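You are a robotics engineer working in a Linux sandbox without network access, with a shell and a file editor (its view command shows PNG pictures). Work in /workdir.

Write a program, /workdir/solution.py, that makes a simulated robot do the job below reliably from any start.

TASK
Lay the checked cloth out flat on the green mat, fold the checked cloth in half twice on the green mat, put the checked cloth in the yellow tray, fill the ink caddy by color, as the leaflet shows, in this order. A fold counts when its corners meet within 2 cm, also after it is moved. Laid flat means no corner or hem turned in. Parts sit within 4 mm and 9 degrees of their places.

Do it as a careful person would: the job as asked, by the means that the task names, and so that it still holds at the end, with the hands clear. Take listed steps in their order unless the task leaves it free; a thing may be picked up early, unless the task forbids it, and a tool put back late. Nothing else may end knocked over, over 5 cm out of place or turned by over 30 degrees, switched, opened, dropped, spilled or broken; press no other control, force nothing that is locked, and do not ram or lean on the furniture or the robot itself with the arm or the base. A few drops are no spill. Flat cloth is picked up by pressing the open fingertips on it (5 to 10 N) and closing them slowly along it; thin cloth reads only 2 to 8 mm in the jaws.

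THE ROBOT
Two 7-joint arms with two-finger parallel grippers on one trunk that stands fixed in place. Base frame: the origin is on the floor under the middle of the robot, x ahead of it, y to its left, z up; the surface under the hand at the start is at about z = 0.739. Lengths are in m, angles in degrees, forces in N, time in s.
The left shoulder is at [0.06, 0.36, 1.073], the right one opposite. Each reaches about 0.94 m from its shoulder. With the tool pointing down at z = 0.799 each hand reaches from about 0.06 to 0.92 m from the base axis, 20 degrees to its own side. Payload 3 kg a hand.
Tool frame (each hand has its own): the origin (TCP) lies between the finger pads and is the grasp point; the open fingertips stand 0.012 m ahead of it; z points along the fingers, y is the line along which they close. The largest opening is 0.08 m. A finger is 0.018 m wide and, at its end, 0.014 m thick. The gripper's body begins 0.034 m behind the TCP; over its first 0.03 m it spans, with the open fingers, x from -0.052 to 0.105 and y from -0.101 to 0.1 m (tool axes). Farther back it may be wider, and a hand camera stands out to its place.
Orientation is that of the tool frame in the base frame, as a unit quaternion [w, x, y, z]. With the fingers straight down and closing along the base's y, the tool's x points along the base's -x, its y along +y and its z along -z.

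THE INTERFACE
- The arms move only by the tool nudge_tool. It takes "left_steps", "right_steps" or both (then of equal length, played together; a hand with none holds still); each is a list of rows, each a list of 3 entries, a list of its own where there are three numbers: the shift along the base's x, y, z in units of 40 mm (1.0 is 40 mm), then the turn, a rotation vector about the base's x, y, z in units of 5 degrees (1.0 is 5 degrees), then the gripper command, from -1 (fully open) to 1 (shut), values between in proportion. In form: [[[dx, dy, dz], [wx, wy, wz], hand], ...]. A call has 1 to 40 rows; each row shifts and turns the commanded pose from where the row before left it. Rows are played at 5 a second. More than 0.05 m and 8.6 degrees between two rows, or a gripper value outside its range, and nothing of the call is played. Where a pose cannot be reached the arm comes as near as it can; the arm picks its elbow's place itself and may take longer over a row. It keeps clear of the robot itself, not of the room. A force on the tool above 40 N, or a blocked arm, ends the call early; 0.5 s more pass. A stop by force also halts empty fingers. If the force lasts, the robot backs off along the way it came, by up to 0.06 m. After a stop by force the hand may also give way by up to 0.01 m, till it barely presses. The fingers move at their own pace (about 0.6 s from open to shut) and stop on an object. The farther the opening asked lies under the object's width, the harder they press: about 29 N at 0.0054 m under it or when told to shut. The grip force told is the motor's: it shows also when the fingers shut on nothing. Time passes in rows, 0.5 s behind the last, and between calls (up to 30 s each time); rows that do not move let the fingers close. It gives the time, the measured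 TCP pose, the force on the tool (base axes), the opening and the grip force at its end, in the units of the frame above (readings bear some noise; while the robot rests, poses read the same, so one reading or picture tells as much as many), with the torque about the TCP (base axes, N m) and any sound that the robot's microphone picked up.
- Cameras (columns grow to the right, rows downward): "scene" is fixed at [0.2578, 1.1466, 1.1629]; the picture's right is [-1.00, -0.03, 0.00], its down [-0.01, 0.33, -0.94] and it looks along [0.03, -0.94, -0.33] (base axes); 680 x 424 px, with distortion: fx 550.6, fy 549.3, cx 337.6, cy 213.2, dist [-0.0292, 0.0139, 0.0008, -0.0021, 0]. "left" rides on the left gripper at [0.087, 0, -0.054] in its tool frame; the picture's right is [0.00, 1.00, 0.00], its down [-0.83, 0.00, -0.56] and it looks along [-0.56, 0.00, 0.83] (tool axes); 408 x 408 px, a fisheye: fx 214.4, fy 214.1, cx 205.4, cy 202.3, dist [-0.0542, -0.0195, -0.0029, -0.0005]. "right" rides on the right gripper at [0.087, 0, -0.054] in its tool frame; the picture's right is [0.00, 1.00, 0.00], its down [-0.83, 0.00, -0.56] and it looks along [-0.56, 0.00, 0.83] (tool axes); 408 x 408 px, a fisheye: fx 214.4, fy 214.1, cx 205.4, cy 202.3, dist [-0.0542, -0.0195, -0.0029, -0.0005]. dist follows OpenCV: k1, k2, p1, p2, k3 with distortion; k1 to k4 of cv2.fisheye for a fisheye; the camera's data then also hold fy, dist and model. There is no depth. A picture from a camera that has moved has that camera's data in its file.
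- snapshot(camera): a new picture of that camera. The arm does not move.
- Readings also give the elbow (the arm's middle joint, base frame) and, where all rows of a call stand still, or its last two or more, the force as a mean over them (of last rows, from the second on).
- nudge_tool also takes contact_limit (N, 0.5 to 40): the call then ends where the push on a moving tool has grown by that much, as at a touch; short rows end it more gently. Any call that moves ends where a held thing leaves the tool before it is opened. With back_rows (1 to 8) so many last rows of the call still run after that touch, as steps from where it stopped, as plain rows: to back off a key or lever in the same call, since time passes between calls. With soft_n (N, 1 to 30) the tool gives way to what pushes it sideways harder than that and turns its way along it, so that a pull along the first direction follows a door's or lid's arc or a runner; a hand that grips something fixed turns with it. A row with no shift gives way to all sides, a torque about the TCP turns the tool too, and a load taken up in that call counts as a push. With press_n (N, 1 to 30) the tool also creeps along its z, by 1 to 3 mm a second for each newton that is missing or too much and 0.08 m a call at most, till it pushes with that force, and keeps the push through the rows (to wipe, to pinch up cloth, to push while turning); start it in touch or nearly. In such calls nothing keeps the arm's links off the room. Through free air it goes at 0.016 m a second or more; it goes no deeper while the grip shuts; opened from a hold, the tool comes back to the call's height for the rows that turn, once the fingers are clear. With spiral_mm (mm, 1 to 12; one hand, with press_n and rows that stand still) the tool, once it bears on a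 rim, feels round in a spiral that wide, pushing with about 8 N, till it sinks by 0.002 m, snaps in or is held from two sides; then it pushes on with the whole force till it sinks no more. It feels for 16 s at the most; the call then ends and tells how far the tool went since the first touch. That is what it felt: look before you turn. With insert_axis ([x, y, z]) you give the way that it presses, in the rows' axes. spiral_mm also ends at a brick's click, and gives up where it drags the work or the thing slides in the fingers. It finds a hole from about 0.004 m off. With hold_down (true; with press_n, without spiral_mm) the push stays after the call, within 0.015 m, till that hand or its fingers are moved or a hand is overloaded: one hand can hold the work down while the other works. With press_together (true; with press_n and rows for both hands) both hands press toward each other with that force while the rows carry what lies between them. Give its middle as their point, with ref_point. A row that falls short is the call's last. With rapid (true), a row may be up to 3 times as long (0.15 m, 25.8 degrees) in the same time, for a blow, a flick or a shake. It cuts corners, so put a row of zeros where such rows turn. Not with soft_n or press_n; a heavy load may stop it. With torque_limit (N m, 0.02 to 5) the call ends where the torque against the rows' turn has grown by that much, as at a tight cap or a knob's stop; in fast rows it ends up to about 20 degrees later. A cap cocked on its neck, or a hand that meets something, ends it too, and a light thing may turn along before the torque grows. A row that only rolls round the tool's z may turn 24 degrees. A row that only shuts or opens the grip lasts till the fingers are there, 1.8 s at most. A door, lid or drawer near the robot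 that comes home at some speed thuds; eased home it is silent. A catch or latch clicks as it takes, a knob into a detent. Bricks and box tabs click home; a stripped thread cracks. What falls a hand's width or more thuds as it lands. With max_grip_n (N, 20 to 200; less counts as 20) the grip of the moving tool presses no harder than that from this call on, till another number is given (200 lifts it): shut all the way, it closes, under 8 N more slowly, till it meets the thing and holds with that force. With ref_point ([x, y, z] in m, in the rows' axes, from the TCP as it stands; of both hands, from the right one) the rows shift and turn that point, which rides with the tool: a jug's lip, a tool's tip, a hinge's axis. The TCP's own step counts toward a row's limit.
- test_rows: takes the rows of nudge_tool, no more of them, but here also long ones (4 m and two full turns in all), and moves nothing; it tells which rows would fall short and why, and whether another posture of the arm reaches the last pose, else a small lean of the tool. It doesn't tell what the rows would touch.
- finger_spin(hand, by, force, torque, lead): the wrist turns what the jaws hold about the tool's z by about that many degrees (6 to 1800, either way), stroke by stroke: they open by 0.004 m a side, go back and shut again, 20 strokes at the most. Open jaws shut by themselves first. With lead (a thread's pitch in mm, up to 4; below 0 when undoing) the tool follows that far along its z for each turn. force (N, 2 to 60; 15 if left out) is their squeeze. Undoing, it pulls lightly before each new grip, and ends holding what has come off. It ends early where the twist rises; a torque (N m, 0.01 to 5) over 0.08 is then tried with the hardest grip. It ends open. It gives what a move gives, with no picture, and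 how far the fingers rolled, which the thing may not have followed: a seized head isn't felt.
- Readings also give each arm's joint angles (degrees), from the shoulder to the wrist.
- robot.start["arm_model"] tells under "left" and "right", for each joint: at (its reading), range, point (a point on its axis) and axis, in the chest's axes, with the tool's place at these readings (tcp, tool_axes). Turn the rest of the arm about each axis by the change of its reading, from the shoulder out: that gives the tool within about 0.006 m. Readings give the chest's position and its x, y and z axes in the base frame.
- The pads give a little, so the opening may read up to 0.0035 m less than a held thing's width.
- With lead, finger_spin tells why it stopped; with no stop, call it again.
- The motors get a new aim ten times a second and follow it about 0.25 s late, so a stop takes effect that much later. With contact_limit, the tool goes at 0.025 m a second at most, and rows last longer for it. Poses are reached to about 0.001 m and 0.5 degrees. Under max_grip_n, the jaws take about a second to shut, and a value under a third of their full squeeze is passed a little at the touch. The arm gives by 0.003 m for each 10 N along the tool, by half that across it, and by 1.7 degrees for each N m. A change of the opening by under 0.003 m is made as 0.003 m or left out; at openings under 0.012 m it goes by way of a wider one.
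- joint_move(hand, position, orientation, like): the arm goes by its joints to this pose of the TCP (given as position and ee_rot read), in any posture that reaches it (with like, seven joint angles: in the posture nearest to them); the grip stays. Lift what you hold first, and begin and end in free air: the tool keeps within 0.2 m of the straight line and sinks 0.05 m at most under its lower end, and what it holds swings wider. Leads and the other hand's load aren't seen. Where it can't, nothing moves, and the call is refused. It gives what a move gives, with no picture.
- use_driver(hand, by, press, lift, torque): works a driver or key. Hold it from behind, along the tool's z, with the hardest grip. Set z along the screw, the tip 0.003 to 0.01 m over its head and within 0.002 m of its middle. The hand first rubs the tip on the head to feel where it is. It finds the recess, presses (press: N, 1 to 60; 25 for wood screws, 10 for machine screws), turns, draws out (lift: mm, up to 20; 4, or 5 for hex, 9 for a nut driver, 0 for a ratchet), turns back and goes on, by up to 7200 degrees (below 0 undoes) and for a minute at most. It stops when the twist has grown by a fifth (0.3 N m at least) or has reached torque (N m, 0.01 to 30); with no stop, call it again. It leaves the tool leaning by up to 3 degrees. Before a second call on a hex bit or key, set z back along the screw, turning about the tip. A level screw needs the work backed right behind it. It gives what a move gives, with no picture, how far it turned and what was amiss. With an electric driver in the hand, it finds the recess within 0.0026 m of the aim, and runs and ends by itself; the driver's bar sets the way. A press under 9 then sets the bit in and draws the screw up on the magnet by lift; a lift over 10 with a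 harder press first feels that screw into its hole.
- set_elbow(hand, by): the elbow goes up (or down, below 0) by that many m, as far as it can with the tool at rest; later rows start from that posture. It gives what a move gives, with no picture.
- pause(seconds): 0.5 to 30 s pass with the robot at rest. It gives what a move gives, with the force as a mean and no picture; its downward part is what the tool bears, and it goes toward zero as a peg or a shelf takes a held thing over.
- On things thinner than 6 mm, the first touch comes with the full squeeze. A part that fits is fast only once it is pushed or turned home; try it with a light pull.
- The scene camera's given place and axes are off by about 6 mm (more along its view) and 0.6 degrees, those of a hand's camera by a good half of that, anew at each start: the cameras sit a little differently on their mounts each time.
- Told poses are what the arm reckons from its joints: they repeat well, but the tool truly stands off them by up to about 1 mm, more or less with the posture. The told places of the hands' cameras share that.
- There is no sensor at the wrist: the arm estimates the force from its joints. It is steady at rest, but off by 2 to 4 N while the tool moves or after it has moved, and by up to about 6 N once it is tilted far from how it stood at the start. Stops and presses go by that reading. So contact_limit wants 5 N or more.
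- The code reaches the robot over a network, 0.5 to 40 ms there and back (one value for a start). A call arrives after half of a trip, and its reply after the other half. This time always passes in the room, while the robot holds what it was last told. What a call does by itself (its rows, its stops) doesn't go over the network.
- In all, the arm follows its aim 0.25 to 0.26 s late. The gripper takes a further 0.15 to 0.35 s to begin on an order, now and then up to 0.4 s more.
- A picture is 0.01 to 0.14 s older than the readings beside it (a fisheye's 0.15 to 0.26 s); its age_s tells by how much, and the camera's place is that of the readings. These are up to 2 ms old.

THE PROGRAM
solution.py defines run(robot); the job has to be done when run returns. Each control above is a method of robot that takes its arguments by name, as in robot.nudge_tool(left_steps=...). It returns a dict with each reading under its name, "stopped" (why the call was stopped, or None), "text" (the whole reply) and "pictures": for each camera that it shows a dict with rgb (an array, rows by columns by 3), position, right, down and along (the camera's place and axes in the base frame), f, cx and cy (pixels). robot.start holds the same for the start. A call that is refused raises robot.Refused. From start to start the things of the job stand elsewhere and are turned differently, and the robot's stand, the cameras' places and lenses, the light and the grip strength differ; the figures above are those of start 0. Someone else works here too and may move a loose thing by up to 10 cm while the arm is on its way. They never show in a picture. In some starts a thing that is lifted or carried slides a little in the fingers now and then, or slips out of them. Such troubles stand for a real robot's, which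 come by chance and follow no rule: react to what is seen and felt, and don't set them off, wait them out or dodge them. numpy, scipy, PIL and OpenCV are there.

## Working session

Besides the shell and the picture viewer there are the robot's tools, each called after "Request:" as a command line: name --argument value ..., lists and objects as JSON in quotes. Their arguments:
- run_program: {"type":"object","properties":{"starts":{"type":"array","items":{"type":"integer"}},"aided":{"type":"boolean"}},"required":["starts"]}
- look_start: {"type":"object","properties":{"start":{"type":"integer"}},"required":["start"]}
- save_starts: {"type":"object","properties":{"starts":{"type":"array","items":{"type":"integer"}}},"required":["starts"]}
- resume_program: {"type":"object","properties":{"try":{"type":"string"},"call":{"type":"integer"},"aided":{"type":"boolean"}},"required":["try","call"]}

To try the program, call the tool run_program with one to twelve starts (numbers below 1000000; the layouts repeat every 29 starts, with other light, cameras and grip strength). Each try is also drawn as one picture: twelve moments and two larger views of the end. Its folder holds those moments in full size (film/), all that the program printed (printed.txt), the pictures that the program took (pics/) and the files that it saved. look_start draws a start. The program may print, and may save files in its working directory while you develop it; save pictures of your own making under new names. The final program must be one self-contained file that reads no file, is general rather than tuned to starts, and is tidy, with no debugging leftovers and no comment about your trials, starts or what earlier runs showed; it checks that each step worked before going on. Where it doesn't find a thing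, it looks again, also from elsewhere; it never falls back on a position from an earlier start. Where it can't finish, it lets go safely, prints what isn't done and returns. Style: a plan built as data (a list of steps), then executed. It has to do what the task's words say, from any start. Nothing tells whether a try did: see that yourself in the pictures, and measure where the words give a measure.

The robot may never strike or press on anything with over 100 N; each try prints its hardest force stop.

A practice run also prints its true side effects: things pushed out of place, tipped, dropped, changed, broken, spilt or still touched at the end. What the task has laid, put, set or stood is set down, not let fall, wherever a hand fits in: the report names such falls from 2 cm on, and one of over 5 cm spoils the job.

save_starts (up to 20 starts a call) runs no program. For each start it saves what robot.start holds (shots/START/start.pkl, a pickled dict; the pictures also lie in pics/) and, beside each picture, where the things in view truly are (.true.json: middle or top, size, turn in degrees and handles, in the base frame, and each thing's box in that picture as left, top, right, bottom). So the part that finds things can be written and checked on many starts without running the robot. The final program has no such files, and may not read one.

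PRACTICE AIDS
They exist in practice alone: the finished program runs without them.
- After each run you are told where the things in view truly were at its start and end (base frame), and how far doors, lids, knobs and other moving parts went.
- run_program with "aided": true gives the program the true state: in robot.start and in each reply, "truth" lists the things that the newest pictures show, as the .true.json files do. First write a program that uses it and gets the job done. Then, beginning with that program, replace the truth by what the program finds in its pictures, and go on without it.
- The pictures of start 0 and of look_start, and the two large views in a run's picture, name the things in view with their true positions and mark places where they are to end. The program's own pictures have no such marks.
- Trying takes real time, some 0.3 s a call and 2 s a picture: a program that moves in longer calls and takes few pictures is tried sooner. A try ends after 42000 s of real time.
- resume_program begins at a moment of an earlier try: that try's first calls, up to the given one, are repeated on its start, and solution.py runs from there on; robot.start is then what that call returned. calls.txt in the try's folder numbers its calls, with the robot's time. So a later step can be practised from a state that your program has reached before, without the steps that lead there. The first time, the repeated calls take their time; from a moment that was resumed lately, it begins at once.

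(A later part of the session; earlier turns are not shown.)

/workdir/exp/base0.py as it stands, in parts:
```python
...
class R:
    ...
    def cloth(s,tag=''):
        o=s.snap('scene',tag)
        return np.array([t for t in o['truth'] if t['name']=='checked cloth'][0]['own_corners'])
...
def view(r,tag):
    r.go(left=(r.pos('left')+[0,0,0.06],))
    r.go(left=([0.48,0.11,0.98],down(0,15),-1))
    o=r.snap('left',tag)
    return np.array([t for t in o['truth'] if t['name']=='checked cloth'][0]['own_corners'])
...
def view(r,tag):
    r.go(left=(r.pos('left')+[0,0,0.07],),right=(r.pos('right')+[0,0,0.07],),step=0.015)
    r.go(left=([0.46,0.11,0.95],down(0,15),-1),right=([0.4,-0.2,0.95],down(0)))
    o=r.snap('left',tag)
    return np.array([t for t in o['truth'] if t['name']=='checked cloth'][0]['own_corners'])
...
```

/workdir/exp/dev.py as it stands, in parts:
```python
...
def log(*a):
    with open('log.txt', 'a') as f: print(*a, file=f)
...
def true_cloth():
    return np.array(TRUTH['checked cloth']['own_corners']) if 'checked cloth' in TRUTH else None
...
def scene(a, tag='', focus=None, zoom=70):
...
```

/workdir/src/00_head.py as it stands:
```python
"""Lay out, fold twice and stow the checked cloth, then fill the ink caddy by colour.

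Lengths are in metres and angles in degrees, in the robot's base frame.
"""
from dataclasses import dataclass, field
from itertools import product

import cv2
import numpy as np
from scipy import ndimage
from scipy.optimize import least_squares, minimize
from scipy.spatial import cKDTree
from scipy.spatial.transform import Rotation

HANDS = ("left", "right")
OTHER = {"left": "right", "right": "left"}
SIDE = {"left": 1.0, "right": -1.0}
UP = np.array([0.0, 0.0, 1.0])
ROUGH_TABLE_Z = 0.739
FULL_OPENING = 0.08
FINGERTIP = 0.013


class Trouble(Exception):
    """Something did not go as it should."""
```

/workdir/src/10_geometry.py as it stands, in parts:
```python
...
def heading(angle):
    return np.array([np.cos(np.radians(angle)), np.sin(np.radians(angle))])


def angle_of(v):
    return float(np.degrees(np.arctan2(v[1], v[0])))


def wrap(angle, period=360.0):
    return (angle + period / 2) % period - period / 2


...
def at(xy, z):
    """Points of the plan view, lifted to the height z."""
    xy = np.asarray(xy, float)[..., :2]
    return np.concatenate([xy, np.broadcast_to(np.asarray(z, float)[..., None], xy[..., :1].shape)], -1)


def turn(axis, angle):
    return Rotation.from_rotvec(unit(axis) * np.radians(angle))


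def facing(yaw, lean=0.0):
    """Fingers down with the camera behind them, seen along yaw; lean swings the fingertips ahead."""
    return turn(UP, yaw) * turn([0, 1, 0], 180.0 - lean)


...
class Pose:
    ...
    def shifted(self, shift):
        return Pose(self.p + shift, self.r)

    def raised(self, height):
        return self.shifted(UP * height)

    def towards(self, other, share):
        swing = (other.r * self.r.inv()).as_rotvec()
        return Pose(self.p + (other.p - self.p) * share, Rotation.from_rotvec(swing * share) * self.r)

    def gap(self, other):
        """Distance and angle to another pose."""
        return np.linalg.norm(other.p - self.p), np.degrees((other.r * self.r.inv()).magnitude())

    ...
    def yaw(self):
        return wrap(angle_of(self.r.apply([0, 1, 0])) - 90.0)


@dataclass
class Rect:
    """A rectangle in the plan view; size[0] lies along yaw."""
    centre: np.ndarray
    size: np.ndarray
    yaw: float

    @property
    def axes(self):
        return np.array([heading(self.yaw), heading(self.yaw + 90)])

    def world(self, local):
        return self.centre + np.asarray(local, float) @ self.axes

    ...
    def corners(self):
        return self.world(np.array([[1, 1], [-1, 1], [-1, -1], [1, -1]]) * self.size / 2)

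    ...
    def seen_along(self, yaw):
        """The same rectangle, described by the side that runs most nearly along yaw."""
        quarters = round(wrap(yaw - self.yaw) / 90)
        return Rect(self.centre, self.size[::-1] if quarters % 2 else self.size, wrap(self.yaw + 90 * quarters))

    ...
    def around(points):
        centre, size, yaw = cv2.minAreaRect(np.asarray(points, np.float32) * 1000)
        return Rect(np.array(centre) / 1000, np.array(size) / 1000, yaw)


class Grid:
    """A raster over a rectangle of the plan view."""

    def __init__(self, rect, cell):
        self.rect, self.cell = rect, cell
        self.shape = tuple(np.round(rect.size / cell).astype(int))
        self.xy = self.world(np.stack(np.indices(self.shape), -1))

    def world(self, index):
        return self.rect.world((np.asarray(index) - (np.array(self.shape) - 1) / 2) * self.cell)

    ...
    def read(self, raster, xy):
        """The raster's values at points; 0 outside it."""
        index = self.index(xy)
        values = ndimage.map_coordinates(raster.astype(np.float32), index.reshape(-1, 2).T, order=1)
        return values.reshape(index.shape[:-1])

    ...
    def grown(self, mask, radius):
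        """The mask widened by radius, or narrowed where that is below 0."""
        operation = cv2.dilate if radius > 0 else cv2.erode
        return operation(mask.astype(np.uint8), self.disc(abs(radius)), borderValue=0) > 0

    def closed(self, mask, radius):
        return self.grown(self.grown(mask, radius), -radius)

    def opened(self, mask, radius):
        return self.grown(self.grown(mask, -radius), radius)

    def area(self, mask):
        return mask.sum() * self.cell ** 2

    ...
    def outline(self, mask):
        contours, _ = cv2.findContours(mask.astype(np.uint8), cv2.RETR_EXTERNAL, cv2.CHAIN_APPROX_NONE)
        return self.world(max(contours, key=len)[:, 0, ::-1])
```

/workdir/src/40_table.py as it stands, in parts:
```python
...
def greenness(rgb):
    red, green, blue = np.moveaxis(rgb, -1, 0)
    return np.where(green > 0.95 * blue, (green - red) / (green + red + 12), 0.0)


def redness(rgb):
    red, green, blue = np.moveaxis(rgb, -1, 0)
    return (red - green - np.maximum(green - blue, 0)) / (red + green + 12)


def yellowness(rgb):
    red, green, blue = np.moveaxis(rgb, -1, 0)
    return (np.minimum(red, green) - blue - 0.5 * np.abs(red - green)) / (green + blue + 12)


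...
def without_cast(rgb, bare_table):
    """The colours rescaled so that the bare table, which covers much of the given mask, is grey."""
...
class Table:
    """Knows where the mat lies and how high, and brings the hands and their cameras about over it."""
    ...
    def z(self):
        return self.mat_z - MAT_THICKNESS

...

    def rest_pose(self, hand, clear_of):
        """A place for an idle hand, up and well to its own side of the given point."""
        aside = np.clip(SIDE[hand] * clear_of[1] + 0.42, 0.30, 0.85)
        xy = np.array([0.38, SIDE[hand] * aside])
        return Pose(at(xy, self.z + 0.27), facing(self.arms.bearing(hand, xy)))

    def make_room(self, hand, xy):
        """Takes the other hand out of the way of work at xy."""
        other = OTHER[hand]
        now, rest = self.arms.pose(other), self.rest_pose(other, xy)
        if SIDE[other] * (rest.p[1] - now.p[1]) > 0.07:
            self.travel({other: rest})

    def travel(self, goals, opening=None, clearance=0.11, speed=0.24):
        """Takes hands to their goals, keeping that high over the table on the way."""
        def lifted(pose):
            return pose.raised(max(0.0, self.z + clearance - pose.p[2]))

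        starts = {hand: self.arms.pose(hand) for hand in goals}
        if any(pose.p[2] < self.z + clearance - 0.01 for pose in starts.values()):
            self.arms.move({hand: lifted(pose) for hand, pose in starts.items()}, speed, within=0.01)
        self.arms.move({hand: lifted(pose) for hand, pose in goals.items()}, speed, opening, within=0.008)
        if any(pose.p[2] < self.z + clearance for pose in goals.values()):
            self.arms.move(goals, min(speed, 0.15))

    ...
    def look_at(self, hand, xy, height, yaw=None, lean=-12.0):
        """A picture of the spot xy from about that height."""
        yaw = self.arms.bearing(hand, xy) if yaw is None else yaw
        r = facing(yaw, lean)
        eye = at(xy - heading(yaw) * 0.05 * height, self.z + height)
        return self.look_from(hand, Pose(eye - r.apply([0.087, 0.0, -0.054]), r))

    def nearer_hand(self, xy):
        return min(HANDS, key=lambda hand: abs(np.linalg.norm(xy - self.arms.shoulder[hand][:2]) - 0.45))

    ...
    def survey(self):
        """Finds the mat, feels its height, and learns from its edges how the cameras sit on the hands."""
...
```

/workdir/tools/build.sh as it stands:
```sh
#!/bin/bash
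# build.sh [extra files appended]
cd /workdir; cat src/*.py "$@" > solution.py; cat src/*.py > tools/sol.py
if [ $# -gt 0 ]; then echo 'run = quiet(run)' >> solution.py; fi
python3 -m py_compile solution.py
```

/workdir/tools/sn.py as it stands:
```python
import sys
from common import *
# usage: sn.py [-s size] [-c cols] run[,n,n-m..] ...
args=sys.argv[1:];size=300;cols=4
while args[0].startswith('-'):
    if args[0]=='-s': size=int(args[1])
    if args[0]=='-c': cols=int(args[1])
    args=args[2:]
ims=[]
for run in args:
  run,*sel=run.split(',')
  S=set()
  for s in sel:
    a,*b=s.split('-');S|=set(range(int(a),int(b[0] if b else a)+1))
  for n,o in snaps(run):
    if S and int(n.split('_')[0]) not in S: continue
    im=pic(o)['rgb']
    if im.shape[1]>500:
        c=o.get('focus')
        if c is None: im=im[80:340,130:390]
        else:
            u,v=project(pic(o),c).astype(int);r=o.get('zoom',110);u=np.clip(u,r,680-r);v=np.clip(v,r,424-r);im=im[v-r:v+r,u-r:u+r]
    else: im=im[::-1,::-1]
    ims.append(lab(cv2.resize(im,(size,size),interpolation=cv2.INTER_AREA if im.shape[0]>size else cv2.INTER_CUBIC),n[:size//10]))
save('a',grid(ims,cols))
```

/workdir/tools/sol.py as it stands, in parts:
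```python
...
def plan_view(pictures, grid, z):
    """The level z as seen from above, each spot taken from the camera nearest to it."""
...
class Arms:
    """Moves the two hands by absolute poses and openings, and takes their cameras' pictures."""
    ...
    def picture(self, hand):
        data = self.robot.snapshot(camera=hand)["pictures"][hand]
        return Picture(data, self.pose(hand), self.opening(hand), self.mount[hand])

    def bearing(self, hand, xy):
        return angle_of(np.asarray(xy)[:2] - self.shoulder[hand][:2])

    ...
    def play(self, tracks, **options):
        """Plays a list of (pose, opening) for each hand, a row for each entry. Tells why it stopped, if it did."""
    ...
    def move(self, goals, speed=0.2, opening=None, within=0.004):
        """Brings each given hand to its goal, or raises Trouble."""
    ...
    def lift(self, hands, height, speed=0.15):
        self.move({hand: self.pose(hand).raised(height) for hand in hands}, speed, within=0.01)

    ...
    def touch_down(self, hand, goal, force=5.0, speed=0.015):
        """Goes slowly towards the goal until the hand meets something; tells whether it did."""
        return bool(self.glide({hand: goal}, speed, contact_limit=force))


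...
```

View /workdir/v/a.png

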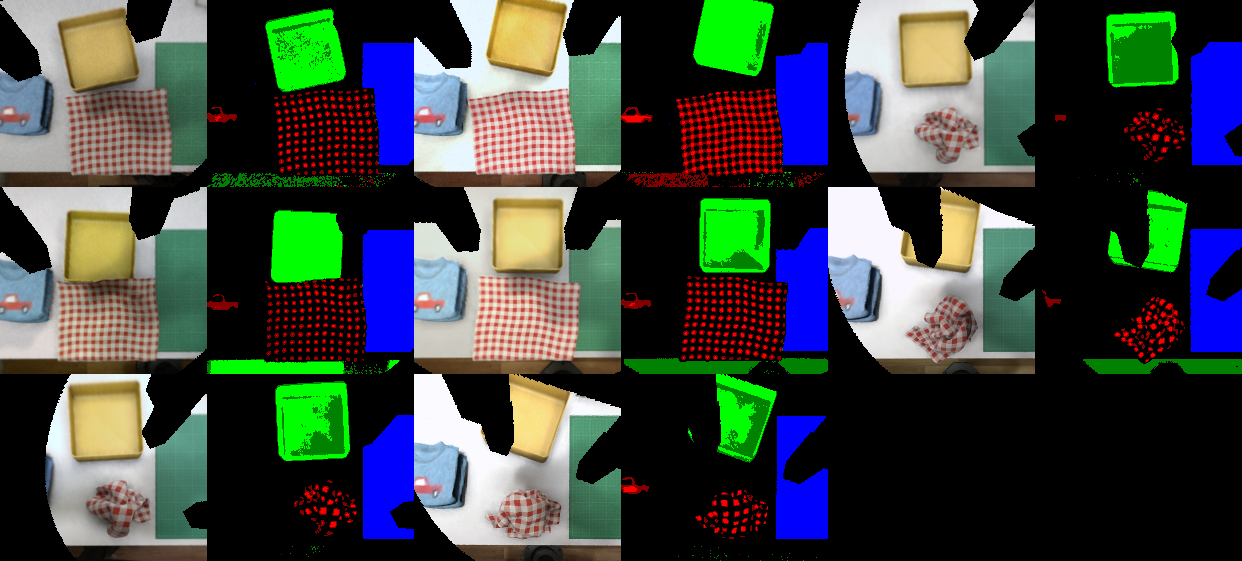

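```bash
cd /workdir && python3 - <<'E'
import re
p='src/10_geometry.py';s=open(p).read()
s=s.replace('''    def towards(self, other, share):''','''    def turned(self, swing, pivot):
        return Pose(pivot + swing.apply(self.p - pivot), swing * self.r)

    def towards(self, other, share):''')
s=s.replace('''        return wrap(angle_of(self.r.apply([0, 1, 0])) - 90.0)
''','''        return wrap(angle_of(self.r.apply([0, 1, 0])) - 90.0)

    @property
    def tip(self):
        return self.p + self.r.apply(UP) * FINGERTIP


def on_tips(xy, z, r):
    """The pose that has the fingertips over xy and their lowest edge at the height z."""
    edge = FINGER_WIDTH / 2 * abs(r.apply([1, 0, 0])[2])
    return Pose(at(xy, z + edge) - r.apply(UP) * FINGERTIP, r)
''')
s=s.replace('''        return Rect(np.array(centre) / 1000, np.array(size) / 1000, yaw)
''','''        return Rect(np.array(centre) / 1000, np.array(size) / 1000, yaw)

    @staticmethod
    def along(outline):
        """The rectangle whose sides follow an outline best."""
        box = Rect.around(outline)

        def varied(v):
            return Rect(box.centre + v[:2] / 1000, box.size + v[2:4] / 1000, box.yaw + v[4])

        return varied(least_squares(lambda v: varied(v).inset(outline) * 1000, np.zeros(5), loss="soft_l1").x)
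''')
open(p,'w').write(s)
p='src/00_head.py';s=open(p).read()
s=s.replace("FINGERTIP = 0.013\n","FINGERTIP = 0.013\nFINGER_WIDTH = 0.018\nFINGER_THICKNESS = 0.014\n")
open(p,'w').write(s)
p='src/40_table.py';s=open(p).read()
s=s.replace('''    def rest_pose(self''','''    def leaning(self, hand, spots, yaw, lean=0.0):
        """The orientation along yaw, as near to the given lean as lets the hand work at all the spots."""
        def reserve(r):
            poses = [on_tips(xy, self.mat_z + height, r) for xy in spots for height in (0.0, 0.1)]
            return min(self.arms.reserve(hand, *poses), 0.012)

        return max((facing(yaw, lean + more) for more in sorted(range(-30, 31, 2), key=abs)), key=reserve)

    def rest_pose(self''')
s=s.replace('''        if any(pose.p[2] < self.z + clearance for pose in goals.values()):''','''        if any(pose.p[2] < self.z + clearance for pose in goals.values()):''')
open(p,'w').write(s)
E
cat > src/50_sight.py <<'E'
# ---------------------------------------------------------------- seeing the cloth and the tray

CLOTH_SIDE = 0.302
CLOTH_THICKNESS = 0.0011
TRAY_SIDE = 0.195
TRAY_RIM = 0.028
TRAY_FLOOR = 0.004


def table_view(table, pictures, z, cell):
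    """The mat and the table to its left in the plan view, in true colours: grid, colours and what is in view."""
    mat = table.mat
    grid = Grid(Rect(mat.world([0.125, 0.22]), np.array([0.65, 0.96]), mat.yaw), cell)
    rgb, seen = plan_view(pictures, grid, z)
    return grid, without_cast(rgb, seen & (mat.inset(grid.xy) < -0.01)), seen


class Sight:
    """The cloth as the pictures show it in the plan view."""

    def __init__(self, table, pictures, height=0.002):
        grid, rgb, seen = table_view(table, pictures, table.mat_z + height, 0.0015)
        self.grid, self.seen = grid, seen
        self.tray = grid.opened(seen & (yellowness(rgb) > 0.1), 0.006)
        red = np.where(seen, redness(rgb), 0.0)
        checks = grid.opened(red > 0.2, 0.002)
        checked = grid.closed((red > 0.07) & grid.grown(checks, 0.012), 0.014)
        inset = table.mat.inset(grid.xy)
        mask = seen & (greenness(rgb) < 0.1) & (checked | (inset > 0.005)) & ~self.tray
        patches = grid.patches(grid.opened(mask, 0.003) & grid.grown(checks, 0.03), 0.003)
        if not patches:
            raise Trouble("the cloth is not to be seen")
        self.mask = ndimage.binary_fill_holes(patches[0])
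        self.area = grid.area(self.mask)
        self.middle = grid.xy[self.mask].mean(0)
        self.outline = grid.outline(self.mask)
        self.edges = self.outline[grid.read(grid.grown(seen, -0.005), self.outline) > 0.5]
        self.rect = Rect.along(self.outline).seen_along(table.mat.yaw)

    def extent(self, frame, aside):
        """Where the cloth begins and ends along the frame's first axis, that far aside of it."""
        local = frame.local(self.outline)
        band = local[np.abs(local[:, 1] - aside) < 0.012, 0]
        if not (np.any(band < 0) and np.any(band > 0)):
            raise Trouble("the cloth does not lie as it should")
        return np.median(band[band < 0]), np.median(band[band > 0])

    def corner_gaps(self):
        """How far the cloth stays from each corner of its rectangle."""
        return cKDTree(self.outline).query(self.rect.corners())[0]

    def follow(self, frame, outline):
        """Where a frame has gone, judged by a part of the outline that was seen with it before."""
        local, edges = frame.local(outline), cKDTree(self.edges)

        def moved(v):
            return Rect(frame.centre + v[:2] / 1000, frame.size, frame.yaw + v[2] / 2)

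        def misses(v):
            return np.r_[edges.query(moved(v).world(local))[0] * 1000, 0.1 * v]

        v = np.zeros(3)
        for scale in (6.0, 1.5):
            v = least_squares(misses, v, loss="cauchy", f_scale=scale).x
        return moved(v)


E
cat > src/60_cloth.py <<'E'
# ---------------------------------------------------------------- handling the cloth

@dataclass
class Bite:
    """How the fingers take cloth at an edge."""
    width: float
    outside: float
    roll: float
    least: float


PLEAT = Bite(width=0.044, outside=-0.004, roll=0.0, least=0.001)
TWO_LAYERS = Bite(width=0.052, outside=0.005, roll=1.5, least=0.0026)
SPINE = Bite(width=0.034, outside=0.005, roll=3.5, least=0.0026)


class Fingers:
    """What the fingers do to cloth: pinch, pat, slide and let go."""
    HOVER = 0.028

    def __init__(self, table):
        self.table, self.arms = table, table.arms

    def at_edge(self, edge, inward, r, bite):
        """The pose for a bite at a point of an edge, rolled so that the outer finger comes down to the mat."""
        pose = on_tips(edge + inward * (bite.width / 2 - bite.outside), self.table.mat_z, r)
        return pose.turned(turn(np.cross(at(inward, 0), UP), bite.roll), pose.tip)

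    def hover(self, poses, opening, clearance=0.09):
        self.table.travel({hand: pose.raised(self.HOVER) for hand, pose in poses.items()}, opening, clearance)

    def land(self, poses):
        self.arms.move({hand: pose.raised(0.009) for hand, pose in poses.items()}, 0.05)
        for hand, pose in poses.items():
            if not self.arms.touch_down(hand, pose.raised(-0.012)):
                raise Trouble("the fingers met no surface")

    def pinch(self, poses, width, inward=(0.0, 0.0)):
        """Presses the open fingers on the cloth and closes them along it. Given inward, the inner one stays put."""
        self.land(poses)
        for _ in range(4):
            openings = np.linspace(width, 0.0, int(width / 0.0039) + 2).repeat(2)
            tracks = {hand: [(Pose(self.arms.pose(hand).p + at(inward, 0) * (width - opening) / 2, pose.r), opening)
                             for opening in openings] for hand, pose in poses.items()}
            if not self.arms.play(tracks, press_n=8):
                break
            width = max(self.arms.opening(hand) for hand in poses)
        self.arms.move({hand: self.arms.pose(hand).raised(0.01) for hand in poses}, 0.05, opening=0.0)

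    def holding(self, hands, least=PLEAT.least):
        return all(self.arms.opening(hand) >= least for hand in hands)

    def carry(self, paths):
        """Takes the held cloth along a list of poses for each hand."""
        while self.arms.play({hand: [(pose, 0.0) for pose in path] for hand, path in paths.items()}):
            hand, path = next(iter(paths.items()))
            reached = int(np.argmin([self.arms.pose(hand).gap(pose)[0] for pose in path]))
            if not self.holding(paths) or reached == len(path) - 1:
                break
            paths = {hand: path[reached + 1:] for hand, path in paths.items()}
        if not self.holding(paths):
            raise Trouble("the cloth slipped from the fingers")

    def draw(self, goals, speed=0.1):
        self.arms.move(goals, speed, within=0.008)
        if not self.holding(goals):
            raise Trouble("the cloth slipped from the fingers")

    def unpleat(self, hands):
        """Lets go with the fingers pressed down, so that they draw the pleat apart again."""
        poses = {hand: self.arms.pose(hand) for hand in hands}
        self.land({hand: on_tips(pose.tip, self.table.mat_z, pose.r) for hand, pose in poses.items()})
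        self.arms.play({hand: [(self.arms.pose(hand), opening) for opening in np.arange(0.012, 0.06, 0.005)]
                        for hand in hands}, press_n=3)
        self.arms.lift(hands, self.HOVER)

    def pat(self, hand, spots, yaw, layers, opening=0.02, floor=None):
        """Presses the cloth flat at each of the spots."""
        floor = self.table.mat_z if floor is None else floor
        r = self.table.leaning(hand, spots, yaw)
        poses = [on_tips(xy, floor + layers * CLOTH_THICKNESS - 0.001, r) for xy in spots]
        self.hover({hand: poses[0]}, opening, clearance=0.04)
        track = []
        for last, pose in zip(poses[:1] + poses, poses):
            shares = np.linspace(0, 1, int(np.ceil(last.gap(pose)[0] / 0.04)) + 1)[1:]
            track += [last.towards(pose, share).raised(self.HOVER) for share in shares]
            track += [pose.raised(height) for height in (0.024, 0.014, 0.005, 0.0, 0.0, 0.0, 0.016, self.HOVER)]
        self.arms.play({hand: [(pose, opening) for pose in track]})

    def slide(self, hand, start, goal, swing):
        """Presses on the cloth at start and slides it to the goal, turning it by swing on the way."""
        r = self.table.leaning(hand, [start, goal], self.arms.bearing(hand, goal))
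        pose = on_tips(start, self.table.mat_z, turn(UP, -swing / 2) * r)
        self.table.make_room(hand, goal)
        self.hover({hand: pose}, FULL_OPENING)
        self.land({hand: pose})
        pose = self.arms.pose(hand)
        rows = int(max(np.linalg.norm(goal - start) / 0.008, abs(swing) / 3, 3))
        self.arms.play({hand: [(pose.turned(turn(UP, swing * share), pose.tip).shifted(at(goal - start, 0) * share),
                                FULL_OPENING) for share in np.r_[0, np.linspace(0, 1, rows + 1)]]}, press_n=5)
        self.arms.lift([hand], self.HOVER)


class Cloth:
    """The steps of the job that concern the cloth."""
    HOME = np.array([-0.014, 0.03])

    def __init__(self, table):
        self.table, self.arms, self.fingers = table, table.arms, Fingers(table)

    def look(self, spots, height=0.22, thickness=0.002, hand=None):
        hand = hand or self.table.nearer_hand(np.mean(spots, 0))
        return Sight(self.table, [self.table.look_at(hand, xy, height, self.table.mat.yaw) for xy in spots], thickness)

    def look_at_mat(self):
        return self.look(self.table.mat.world(self.HOME + [[0.04, 0.0]]), 0.27)

    def is_flat(self, sight):
        return sight.rect.size.min() > CLOTH_SIDE - 0.012 and sight.corner_gaps().max() < 0.013

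    def draw_onto_mat(self, sight):
        """Takes the spread cloth by its leading corner and draws it over the mat's edge."""
        table, mat, grid = self.table, self.table.mat, sight.grid
        corner = sight.rect.world(sight.rect.size * [0.5, -0.5])
        usable = grid.grown(sight.mask, -0.036) & ~grid.grown(sight.tray, 0.05) & (np.abs(mat.inset(grid.xy)) > 0.036)
        spots = grid.xy[usable]
        spot = spots[np.linalg.norm(spots - corner, axis=1).argmin()]
        trail = corner + np.array([-0.5, 0.5]) * CLOTH_SIDE @ sight.rect.axes - spot
        goal = mat.world(self.HOME) - turn(UP, -12).apply(at(trail, 0))[:2]
        bend = mat.world([mat.local(goal)[0] + 0.02, mat.local(spot)[1] - 0.1])
        hand = table.nearer_hand(spot)
        r = table.leaning(hand, [spot, bend, goal], mat.yaw - 45)
        pose = on_tips(spot, table.z, r)
        table.make_room(hand, goal)
        self.fingers.hover({hand: pose}, PLEAT.width)
        self.fingers.pinch({hand: pose}, PLEAT.width)
        for xy in (spot, bend, goal):
            self.fingers.draw({hand: on_tips(xy, table.mat_z + 0.03, r)})
        self.fingers.unpleat([hand])
        self.fingers.pat(hand, [goal + heading(mat.yaw - 45) * d for d in (-0.025, 0.0, 0.025)], mat.yaw - 45, 1, 0.0)

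    def lay_flat(self):
        mat = self.table.mat
        self.draw_onto_mat(self.look([mat.world([-0.05, 0.33])], 0.3))
        sight = self.look_at_mat()
        home = mat.world(self.HOME)
        self.fingers.slide(self.table.nearer_hand(home), sight.rect.centre, home, mat.yaw - sight.rect.yaw)

    def fold(self, sight, piece, grips, bite, hem):
        """Carries the piece's hind edge onto its front edge. Grips give each hand's offset, yaw and lean."""
        table, fingers = self.table, self.fingers
        ahead = piece.axes[0]
        starts, ends, upright = {}, {}, {}
        for hand, (aside, yaw, lean) in grips.items():
            hind, front = sight.extent(piece, aside)
            upright[hand] = table.leaning(hand, piece.world([[hind, aside], [front - hem, aside]]), yaw, lean)
            starts[hand] = fingers.at_edge(piece.world([hind, aside]), ahead, upright[hand], bite)
            ends[hand] = [front - hem, aside]
        fingers.hover(starts, bite.width)
        fingers.pinch(starts, bite.width, ahead)
        if not fingers.holding(grips, bite.least):
            raise Trouble("the fingers did not catch the edge")
        starts = {hand: self.arms.pose(hand) for hand in grips}

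        def arcs(frame, shares):
            paths = {}
            for hand in grips:
                end = on_tips(frame.world(ends[hand]), table.mat_z + 0.01, turn(UP, frame.yaw - piece.yaw) * upright[hand])
                paths[hand] = [starts[hand].towards(end, (1 - np.cos(angle)) / 2).raised(0.09 * np.sin(angle))
                               for angle in np.pi * shares]
            return paths

        fingers.carry(arcs(piece, np.arange(1, 14) / 24))
        lying = sight.outline[piece.local(sight.outline)[:, 0] > 0.06]
        moved = Sight(table, [self.arms.picture(hand) for hand in grips]).follow(piece, lying)
        fingers.carry(arcs(moved, np.arange(14, 25) / 24))
        self.unroll_hem(grips, moved.axes[0], hem)
        return moved

    def unroll_hem(self, hands, ahead, hem):
        """Opens the fingers forwards and strokes the turned-back hem over with the hind one."""
        ahead = at(ahead, 0)
        tracks = {}
        for hand in hands:
            pose = self.arms.pose(hand)
            end = pose.turned(turn(np.cross(ahead, UP), 12), pose.tip).shifted(ahead * (hem + 0.002))
            tracks[hand] = [(pose.shifted(ahead * shift), opening) for shift, opening in ((0, 0.02), (0.004, 0.028))]
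            tracks[hand] += [(pose.towards(end, share), 0.036) for share in np.r_[0.12, 0.12, np.linspace(0.12, 1, 9)]]
        self.arms.play(tracks)
        self.arms.lift(hands, 0.05)

    def fold_once(self):
        sight = self.look_at_mat()
        if not self.is_flat(sight):
            raise Trouble("the cloth does not lie flat")
        piece = sight.rect
        grips = {hand: (0.086 * SIDE[hand], piece.yaw - 90 * SIDE[hand], 10.0) for hand in HANDS}
        self.table.travel({hand: on_tips(piece.world([-0.1, 0.17 * SIDE[hand]]), self.table.z + 0.13, facing(yaw, lean))
                           for hand, (_, yaw, lean) in grips.items()})
        piece = self.fold(sight, piece, grips, PLEAT, hem=0.063)
        hand = self.table.nearer_hand(piece.centre)
        self.table.make_room(hand, piece.world([0, -0.1 * SIDE[hand]]))
        across = np.linspace(-0.12, 0.12, 4) * SIDE[hand]
        spots = [[0.016, y] for y in across[::-1]] + [[0.14, y] for y in across]
        self.fingers.pat(hand, piece.world(spots), piece.yaw, 2)

    def fold_again(self):
        mat = self.table.mat
        sight = self.look(mat.world(self.HOME + [[0.075, -0.12], [0.075, 0.12]]), 0.2, 0.004)
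        piece = sight.rect.seen_along(mat.yaw - 90)
        hand = self.table.nearer_hand(piece.centre)
        piece = self.fold(sight, piece, {hand: (0.0, piece.yaw + 90, 0.0)}, TWO_LAYERS, hem=0.058)
        spots = [[0.03, y] for y in (-0.055, 0.0, 0.055)] + [[0.125, y] for y in (-0.06, 0.0, 0.06)]
        self.fingers.pat(hand, piece.world(spots), piece.yaw + 90, 4)

    def find_tray(self, hand):
        table = self.table
        spot = table.mat.world([0.15, 0.34])
        for height in (0.3, 0.22):
            grid, rgb, seen = table_view(table, [table.look_at(hand, spot, height, table.mat.yaw)], table.z + TRAY_RIM, 0.002)
            patches = grid.patches(grid.opened(grid.closed(seen & (yellowness(rgb) > 0.1), 0.004), 0.004), 0.01)
            tray = Rect.along(grid.outline(patches[0]))
            spot = tray.centre
        return tray

    def stow(self):
        table, fingers, mat = self.table, self.fingers, self.table.mat
        hand = table.nearer_hand(mat.world([0.1, 0.17]))
        tray = self.find_tray(hand).seen_along(mat.yaw + 90)
        sight = self.look([mat.world(self.HOME + [0.075, -0.03])], 0.2, 0.006, hand)
        packet = sight.rect.seen_along(mat.yaw + 90)
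        hind, spine = sight.extent(packet, 0.0)
        hanging = spine - hind - SPINE.width + SPINE.outside
        r = table.leaning(hand, [packet.centre, tray.centre], packet.yaw - 90)
        pose = fingers.at_edge(packet.world([spine, 0.0]), -packet.axes[0], r, SPINE)
        fingers.hover({hand: pose}, SPINE.width)
        fingers.pinch({hand: pose}, SPINE.width, -packet.axes[0])
        r = turn(UP, tray.yaw - packet.yaw) * r
        floor, end = table.z + TRAY_FLOOR, hanging - 0.073
        fingers.draw({hand: self.arms.pose(hand).shifted(at(packet.axes[0] * 0.03, 0.06))})
        for along, height in ((-0.15, 0.085), (-0.07, 0.085), (end - 0.03, 0.04), (end, 0.006)):
            fingers.draw({hand: on_tips(tray.world([along, 0.0]), floor + height, r)}, 0.08)
        pose = self.arms.pose(hand)
        self.arms.play({hand: [(pose.shifted(at(tray.axes[0], 0) * (opening / 2 - 0.004)), opening)
                               for opening in (0.012, 0.018, 0.024, 0.03)]})
        self.arms.lift([hand], 0.05)
        self.look([tray.centre], 0.2, 0.008, hand)


E
cat >> exp/dev.py <<'E'
def fold_report():
    c = true_cloth() * 1000; o = TRUTH['checked cloth']['lies_open']
    D = np.linalg.norm(c[:, None] - c, axis=-1); P = np.linalg.norm((c[:, None] - c)[..., :2], axis=-1)
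    if D.max() < 90: return 'ALL4 3d %.0f xy %.0f' % (D.max(), P.max())
    for pairs in (((0, 1), (3, 2)), ((0, 3), (1, 2))):
        if max(D[p] for p in pairs) < 90: return 'HALF ' + str([(c[i] - c[j]).round().astype(int).tolist() for i, j in pairs])
    return 'sides ' + str([int(D[i, i - 1]) for i in range(4)])
def watch(cls, name, pic=True):
    f = getattr(cls, name)
    def _w(self, *a, **k):
        try: return f(self, *a, **k)
        finally:
            ar = self.arms
            log('%.0f' % ar.state['clock'], 'call', _CALLS[0], name, [ar.opening(h) for h in HANDS])
            if pic and 'truth' in ar.robot.start: scene(ar, name); log('     ', fold_report())
    setattr(cls, name, _w)
_CALLS = [0]
_ainit = Arms.__init__
class _Counted:
    def __init__(s, r): s._r = r
    def __getattr__(s, n):
        v = getattr(s._r, n)
        if n in ('start', 'Refused'): return v
        _CALLS[0] += 1; return v
def _ai(self, robot): _ainit(self, _Counted(robot))
Arms.__init__ = _ai
_sinit = Sight.__init__
def _si(self, table, pictures, *a, **k):
    _sinit(self, table, pictures, *a, **k); r = self.rect
    log('   sight', [p.number for p in pictures], 'at', table.mat.local(r.centre), 'size', r.size, 'yaw %.1f' % (r.yaw - table.mat.yaw), 'area %.2f' % (self.area / CLOTH_SIDE ** 2), 'gaps', (self.corner_gaps() * 1000).round())
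Sight.__init__ = _si
_follow = Sight.follow
def _fo(self, frame, outline):
    m = _follow(self, frame, outline); log('   follow', frame.local(m.world([0.15, 0])) - [0.15, 0], '%.1f' % (m.yaw - frame.yaw)); return m
Sight.follow = _fo
for _n in ('pinch', 'unpleat', 'pat', 'slide'): watch(Fingers, _n)
for _n in ('unroll_hem', 'stow'): watch(Cloth, _n)
E
cat > exp/e20.py <<'E'
def run(robot):
    a=Arms(robot);t=Table(a);t.survey();c=Cloth(t);log('call',_CALLS)
    c.lay_flat();c.fold_once();c.fold_again();c.stow()
E
tools/build.sh exp/dev.py exp/e20.py
```

```text
(no output)
```

Request:
run_program --starts '[7,9,27]' --aided true

```text
start 7: the program ran to its end; ended at 101 s after 62 calls; force stops 0; side effects: none; picture: runs/037_start7/film.png
truly, at the start (base frame, m): checked cloth middle [0.627, 0.322, 0.735], its own corners [[0.534, 0.498, 0.689], [0.515, 0.198, 0.665], [0.743, 0.151, 0.744], [0.79, 0.45, 0.742]], 86% lying open; green mat top [0.715, -0.021, 0.743], turned -94.0 degrees; yellow tray top [0.883, 0.296, 0.745], turned -95.0 degrees; pink ink cube middle [0.62, -0.446, 0.752], turned -3.0 degrees; pink dauber middle [0.556, -0.293, 0.767], turned -155.0 degrees; pink ink refill middle [0.558, -0.361, 0.771], turned -154.0 degrees; yellow ink cube middle [0.538, -0.417, 0.752], turned -50.0 degrees; yellow dauber middle [0.646, -0.24, 0.767], turned 27.0 degrees; yellow ink refill middle [0.625, -0.372, 0.771], turned -96.0 degrees; blue ink cube middle [0.67, -0.396, 0.752], turned -172.0 degrees; blue dauber middle [0.661, -0.32, 0.767], turned 61.0 degrees; blue ink refill middle [0.673, -0.448, 0.771], turned -91.0 degrees; oak ink caddy middle [0.787, -0.352, 0.752], turned -94.0 degrees
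truly, at the end (base frame, m): checked cloth middle [0.703, 0.012, 0.745], its own corners [[0.563, 0.183, 0.745], [0.535, -0.118, 0.746], [0.834, -0.141, 0.744], [0.863, 0.146, 0.744]], 100% lying open; green mat top [0.715, -0.021, 0.743], turned -94.0 degrees; yellow tray top [0.883, 0.296, 0.745], turned -95.0 degrees; pink ink cube middle [0.62, -0.446, 0.752], turned -3.0 degrees; pink dauber middle [0.556, -0.293, 0.767], turned -155.0 degrees; pink ink refill middle [0.558, -0.361, 0.771], turned -154.0 degrees; yellow ink cube middle [0.538, -0.417, 0.752], turned -50.0 degrees; yellow dauber middle [0.646, -0.24, 0.767], turned 27.0 degrees; yellow ink refill middle [0.625, -0.372, 0.771], turned -96.0 degrees; blue ink cube middle [0.67, -0.396, 0.752], turned -172.0 degrees; blue dauber middle [0.661, -0.32, 0.767], turned 61.0 degrees; blue ink refill middle [0.673, -0.448, 0.771], turned -91.0 degrees; ink caddy leaflet middle [1.033, -0.088, 0.874], turned -102.0 degrees; yellow tray middle [0.883, 0.296, 0.755], turned -95.0 degrees; oak ink caddy middle [0.787, -0.352, 0.752], turned -94.0 degrees
CRASH Trouble('the cloth does not lie flat') [('_w', 964), ('run', 1007), ('fold_once', 853)]

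start 9: the program ran to its end; ended at 45 s after 31 calls; force stops 1, the hardest at 46 N; side effects: ink cloth is still touched; picture: runs/037_start9/film.png
truly, at the start (base frame, m): checked cloth middle [0.47, 0.434, 0.748], its own corners [[0.359, 0.582, 0.684], [0.361, 0.284, 0.698], [0.622, 0.301, 0.751], [0.596, 0.592, 0.78]], 84% lying open; green mat top [0.583, 0.126, 0.75], turned -89.0 degrees; yellow tray top [0.675, 0.472, 0.752], turned -92.0 degrees; pink ink cube middle [0.425, -0.186, 0.758], turned -110.0 degrees; pink dauber middle [0.496, -0.255, 0.774], turned -93.0 degrees; pink ink refill middle [0.486, -0.195, 0.778], turned -4.0 degrees; yellow ink cube middle [0.438, -0.264, 0.758], turned 162.0 degrees; yellow dauber middle [0.559, -0.132, 0.774], turned -91.0 degrees; yellow ink refill middle [0.503, -0.094, 0.778], turned 106.0 degrees; blue ink cube middle [0.435, -0.12, 0.758], turned 167.0 degrees; blue dauber middle [0.567, -0.188, 0.774], turned 41.0 degrees; blue ink refill middle [0.551, -0.246, 0.778], turned -86.0 degrees; oak ink caddy middle [0.683, -0.198, 0.759], turned -89.0 degrees; yellow tray middle [0.675, 0.472, 0.762], turned -92.0 degrees; ink caddy leaflet middle [0.921, 0.01, 0.88], turned -100.0 degrees
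truly, at the end (base frame, m): checked cloth middle [0.467, 0.433, 0.748], its own corners [[0.354, 0.582, 0.682], [0.359, 0.284, 0.692], [0.618, 0.297, 0.751], [0.591, 0.591, 0.781]], 86% lying open; green mat top [0.583, 0.126, 0.75], turned -89.0 degrees; yellow tray top [0.675, 0.472, 0.752], turned -92.0 degrees; pink ink cube middle [0.425, -0.186, 0.758], turned -110.0 degrees; pink dauber middle [0.496, -0.255, 0.774], turned -93.0 degrees; pink ink refill middle [0.486, -0.195, 0.778], turned -4.0 degrees; yellow ink cube middle [0.438, -0.264, 0.758], turned 162.0 degrees; yellow dauber middle [0.559, -0.132, 0.774], turned -91.0 degrees; yellow ink refill middle [0.503, -0.094, 0.778], turned 106.0 degrees; blue ink cube middle [0.435, -0.12, 0.758], turned 167.0 degrees; blue dauber middle [0.567, -0.188, 0.774], turned 41.0 degrees; blue ink refill middle [0.551, -0.246, 0.778], turned -86.0 degrees; yellow tray middle [0.675, 0.472, 0.762], turned -92.0 degrees; folded blue baby t-shirt middle [0.567, 0.714, 0.757]; folded blue baby t-shirt middle [0.572, 0.72, 0.776]; oak ink caddy middle [0.683, -0.198, 0.759], turned -89.0 degrees
CRASH Trouble('a hand met something on its way') [('_w', 978), ('pinch', 698), ('land', 691), ('move', 365)]

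start 27: the program ran to its end; ended at 96 s after 59 calls; force stops 0; side effects: none; picture: runs/037_start27/film.png
truly, at the start (base frame, m): checked cloth middle [0.368, 0.375, 0.742], its own corners [[0.249, 0.534, 0.694], [0.27, 0.235, 0.673], [0.504, 0.224, 0.759], [0.505, 0.52, 0.773]], 84% lying open; green mat top [0.503, 0.004, 0.744], turned -86.0 degrees; yellow tray top [0.578, 0.362, 0.746], turned -82.0 degrees; pink ink cube middle [0.365, -0.332, 0.753], turned -92.0 degrees; pink dauber middle [0.48, -0.395, 0.768], turned 132.0 degrees; pink ink refill middle [0.43, -0.412, 0.772], turned -156.0 degrees; yellow ink cube middle [0.369, -0.382, 0.753], turned -85.0 degrees; yellow dauber middle [0.466, -0.258, 0.768], turned 137.0 degrees; yellow ink refill middle [0.507, -0.309, 0.772], turned 1.0 degrees; blue ink cube middle [0.377, -0.279, 0.753], turned 12.0 degrees; blue dauber middle [0.444, -0.32, 0.768], turned -63.0 degrees; blue ink refill middle [0.386, -0.23, 0.772], turned 88.0 degrees; yellow tray middle [0.578, 0.362, 0.756], turned -82.0 degrees; oak ink caddy middle [0.622, -0.314, 0.753], turned -86.0 degrees; ink caddy leaflet middle [0.85, -0.132, 0.875], turned -78.0 degrees; folded blue baby t-shirt middle [0.46, 0.597, 0.771]
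truly, at the end (base frame, m): checked cloth middle [0.496, 0.018, 0.751], its own corners [[0.347, 0.17, 0.745], [0.417, -0.119, 0.747], [0.634, -0.128, 0.745], [0.581, 0.164, 0.754]], 74% lying open; green mat top [0.503, 0.004, 0.744], turned -86.0 degrees; yellow tray top [0.578, 0.362, 0.746], turned -82.0 degrees; pink ink cube middle [0.365, -0.332, 0.753], turned -92.0 degrees; pink dauber middle [0.48, -0.395, 0.768], turned 132.0 degrees; pink ink refill middle [0.43, -0.412, 0.772], turned -156.0 degrees; yellow ink cube middle [0.369, -0.382, 0.753], turned -85.0 degrees; yellow dauber middle [0.466, -0.258, 0.768], turned 137.0 degrees; yellow ink refill middle [0.507, -0.309, 0.772], turned 1.0 degrees; blue ink cube middle [0.377, -0.279, 0.753], turned 12.0 degrees; blue dauber middle [0.444, -0.32, 0.768], turned -63.0 degrees; blue ink refill middle [0.386, -0.23, 0.772], turned 88.0 degrees; folded blue baby t-shirt middle [0.533, 0.232, 0.767]; ink caddy leaflet middle [0.85, -0.132, 0.875], turned -78.0 degrees; yellow tray middle [0.578, 0.362, 0.756], turned -82.0 degrees; oak ink caddy middle [0.622, -0.314, 0.753], turned -86.0 degrees
CRASH Trouble('the cloth does not lie flat') [('_w', 964), ('run', 1007), ('fold_once', 853)]
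```

```bash
cd /workdir; for s in 7 9 27; do echo == $s; grep -v ^survey runs/037_start$s/log.txt | cut -c1-200; done
```

```text
== 7
call [26]
   sight [11] at [-0.0789  0.3259] size [0.2144 0.2961] yaw -3.2 area 0.70 gaps [ 1.  4. 11.  4.]
65 call 37 pinch [0.0023, 0.0197]
  #12 pinch [[529, 488, 696], [502, 186, 688], [761, 167, 767], [793, 428, 742]] top 0.779 open 0.83
      sides [274, 303, 271, 264]
78 call 45 unpleat [0.0569, 0.0197]
  #13 unpleat [[658, 222, 743], [522, -49, 746], [794, -177, 744], [924, 75, 743]] top 0.759 open 1.0
      sides [303, 303, 300, 283]
85 call 48 pat [0.0, 0.0197]
  #14 pat [[658, 221, 743], [522, -49, 746], [791, -180, 744], [924, 75, 743]] top 0.755 open 1.0
      sides [303, 302, 299, 287]
   sight [15] at [0.0082 0.0301] size [0.2991 0.299 ] yaw -23.5 area 0.98 gaps [14.  2.  5.  9.]
98 call 58 slide [0.08, 0.0197]
  #16 slide [[563, 183, 745], [535, -118, 746], [834, -141, 744], [863, 146, 744]] top 0.756 open 1.0
      sides [302, 302, 299, 288]
   sight [17] at [-0.014   0.0306] size [0.2979 0.3018] yaw -2.7 area 0.99 gaps [ 4.  2.  1. 17.]
Traceback (most recent call last):
  File "solution.py", line 964, in _w
    try: f(robot)
         ~^^^^^^^
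  File "solution.py", line 1007, in run
    c.lay_flat();c.fold_once();c.fold_again();c.stow()
                 ~~~~~~~~~~~^^
  File "solution.py", line 853, in fold_once
    raise Trouble("the cloth does not lie flat")
<run_path>.Trouble: the cloth does not lie flat

== 9
call [25]
   sight [11] at [-0.0767  0.306 ] size [0.2178 0.2957] yaw 2.1 area 0.72 gaps [1. 7. 4. 9.]
   !! 44.9 pinch.land.move.glide stops so far: 1, the hardest at 46 N | stopped in row 3 (left hand): the force on the tool passed its limit at 46 N (the readings are from after the stop); the command
45 call 30 pinch [0.0439, 0.0799]
  #12 pinch [[354, 582, 682], [359, 284, 692], [618, 297, 751], [591, 591, 781]] top 0.785 open 0.86
      sides [257, 298, 265, 296]
Traceback (most recent call last):
  File "solution.py", line 964, in _w
    try: f(robot)
         ~^^^^^^^
  File "solution.py", line 1007, in run
    c.lay_flat();c.fold_once();c.fold_again();c.stow()
    ~~~~~~~~~~^^
  File "solution.py", line 802, in lay_flat
    self.draw_onto_mat(self.look([mat.world([-0.05, 0.33])], 0.3))
    ~~~~~~~~~~~~~~~~~~^^^^^^^^^^^^^^^^^^^^^^^^^^^^^^^^^^^^^^^^^^^^
  File "solution.py", line 794, in draw_onto_mat
    self.fingers.pinch({hand: pose}, PLEAT.width)
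    ~~~~~~~~~~~~~~~~~~^^^^^^^^^^^^^^^^^^^^^^^^^^^
  File "solution.py", line 978, in _w
    try: return f(self, *a, **k)
                ~^^^^^^^^^^^^^^^
  File "solution.py", line 698, in pinch
    self.land(poses)
    ~~~~~~~~~^^^^^^^
  File "solution.py", line 691, in land
    self.arms.move({hand: pose.raised(0.009) for hand, pose in poses.items()}, 0.05)
    ~~~~~~~~~~~~~~^^^^^^^^^^^^^^^^^^^^^^^^^^^^^^^^^^^^^^^^^^^^^^^^^^^^^^^^^^^^^^^^^^
  File "solution.py", line 365, in move
    raise Trouble("a hand met something on its way")
<run_path>.Trouble: a hand met something on its way

== 27
call [26]
   sight [11] at [-0.0749  0.3788] size [0.2212 0.3039] yaw -0.4 area 0.73 gaps [ 4.  2. 11. 25.]
60 call 34 pinch [0.0023, 0.0799]
  #12 pinch [[243, 524, 693], [264, 222, 689], [504, 222, 755], [503, 511, 772]] top 0.778 open 0.81
      sides [272, 302, 248, 289]
74 call 42 unpleat [0.0568, 0.0799]
  #13 unpleat [[338, 185, 745], [411, -104, 747], [625, -116, 745], [580, 174, 754]] top 0.782 open 0.74
      sides [242, 298, 214, 293]
81 call 45 pat [0.0, 0.0799]
  #14 pat [[337, 184, 745], [411, -104, 747], [626, -116, 745], [580, 174, 754]] top 0.782 open 0.75
      sides [243, 297, 215, 293]
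   sight [15] at [-0.0216  0.0489] size [0.2594 0.2792] yaw 2.4 area 0.78 gaps [ 1.  8. 39.  1.]
93 call 55 slide [0.0799, 0.0799]
  #16 slide [[347, 170, 745], [417, -119, 747], [634, -128, 745], [581, 164, 754]] top 0.777 open 0.74
      sides [234, 297, 217, 296]
   sight [17] at [-0.0374  0.0783] size [0.2005 0.4436] yaw 18.1 area 0.82 gaps [  3. 102.  53.   9.]
Traceback (most recent call last):
  File "solution.py", line 964, in _w
    try: f(robot)
         ~^^^^^^^
  File "solution.py", line 1007, in run
    c.lay_flat();c.fold_once();c.fold_again();c.stow()
                 ~~~~~~~~~~~^^
  File "solution.py", line 853, in fold_once
    raise Trouble("the cloth does not lie flat")
<run_path>.Trouble: the cloth does not lie flat
```

```bash
cd /workdir/tools; python3 sn.py -s 380 -c 4 037_start27,11,12,13,15 037_start9,11,12 037_start7,16,17; tail -1 ../runs/037_start9/moves.txt | cut -c1-700
```

```text
44.9 29 pinch.land.move.glide {} ('left', 3, array([0.5701, 0.3667, 0.7691]), array([0.5757, 0.3668, 0.7886]), '2.9', 0.0439, 0.2, [-0.3, -1.6, 4.9], [-13.8, 25.9, 10.9, 134.1, -18.5, 18.6, -30.7]) ['stops so far: 1, the hardest at 46 N', 'stopped in row 3 (left hand): the force on the tool passed its limit at 46 N (the readings are from after the stop); the commanded pose is now the measured one']
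```

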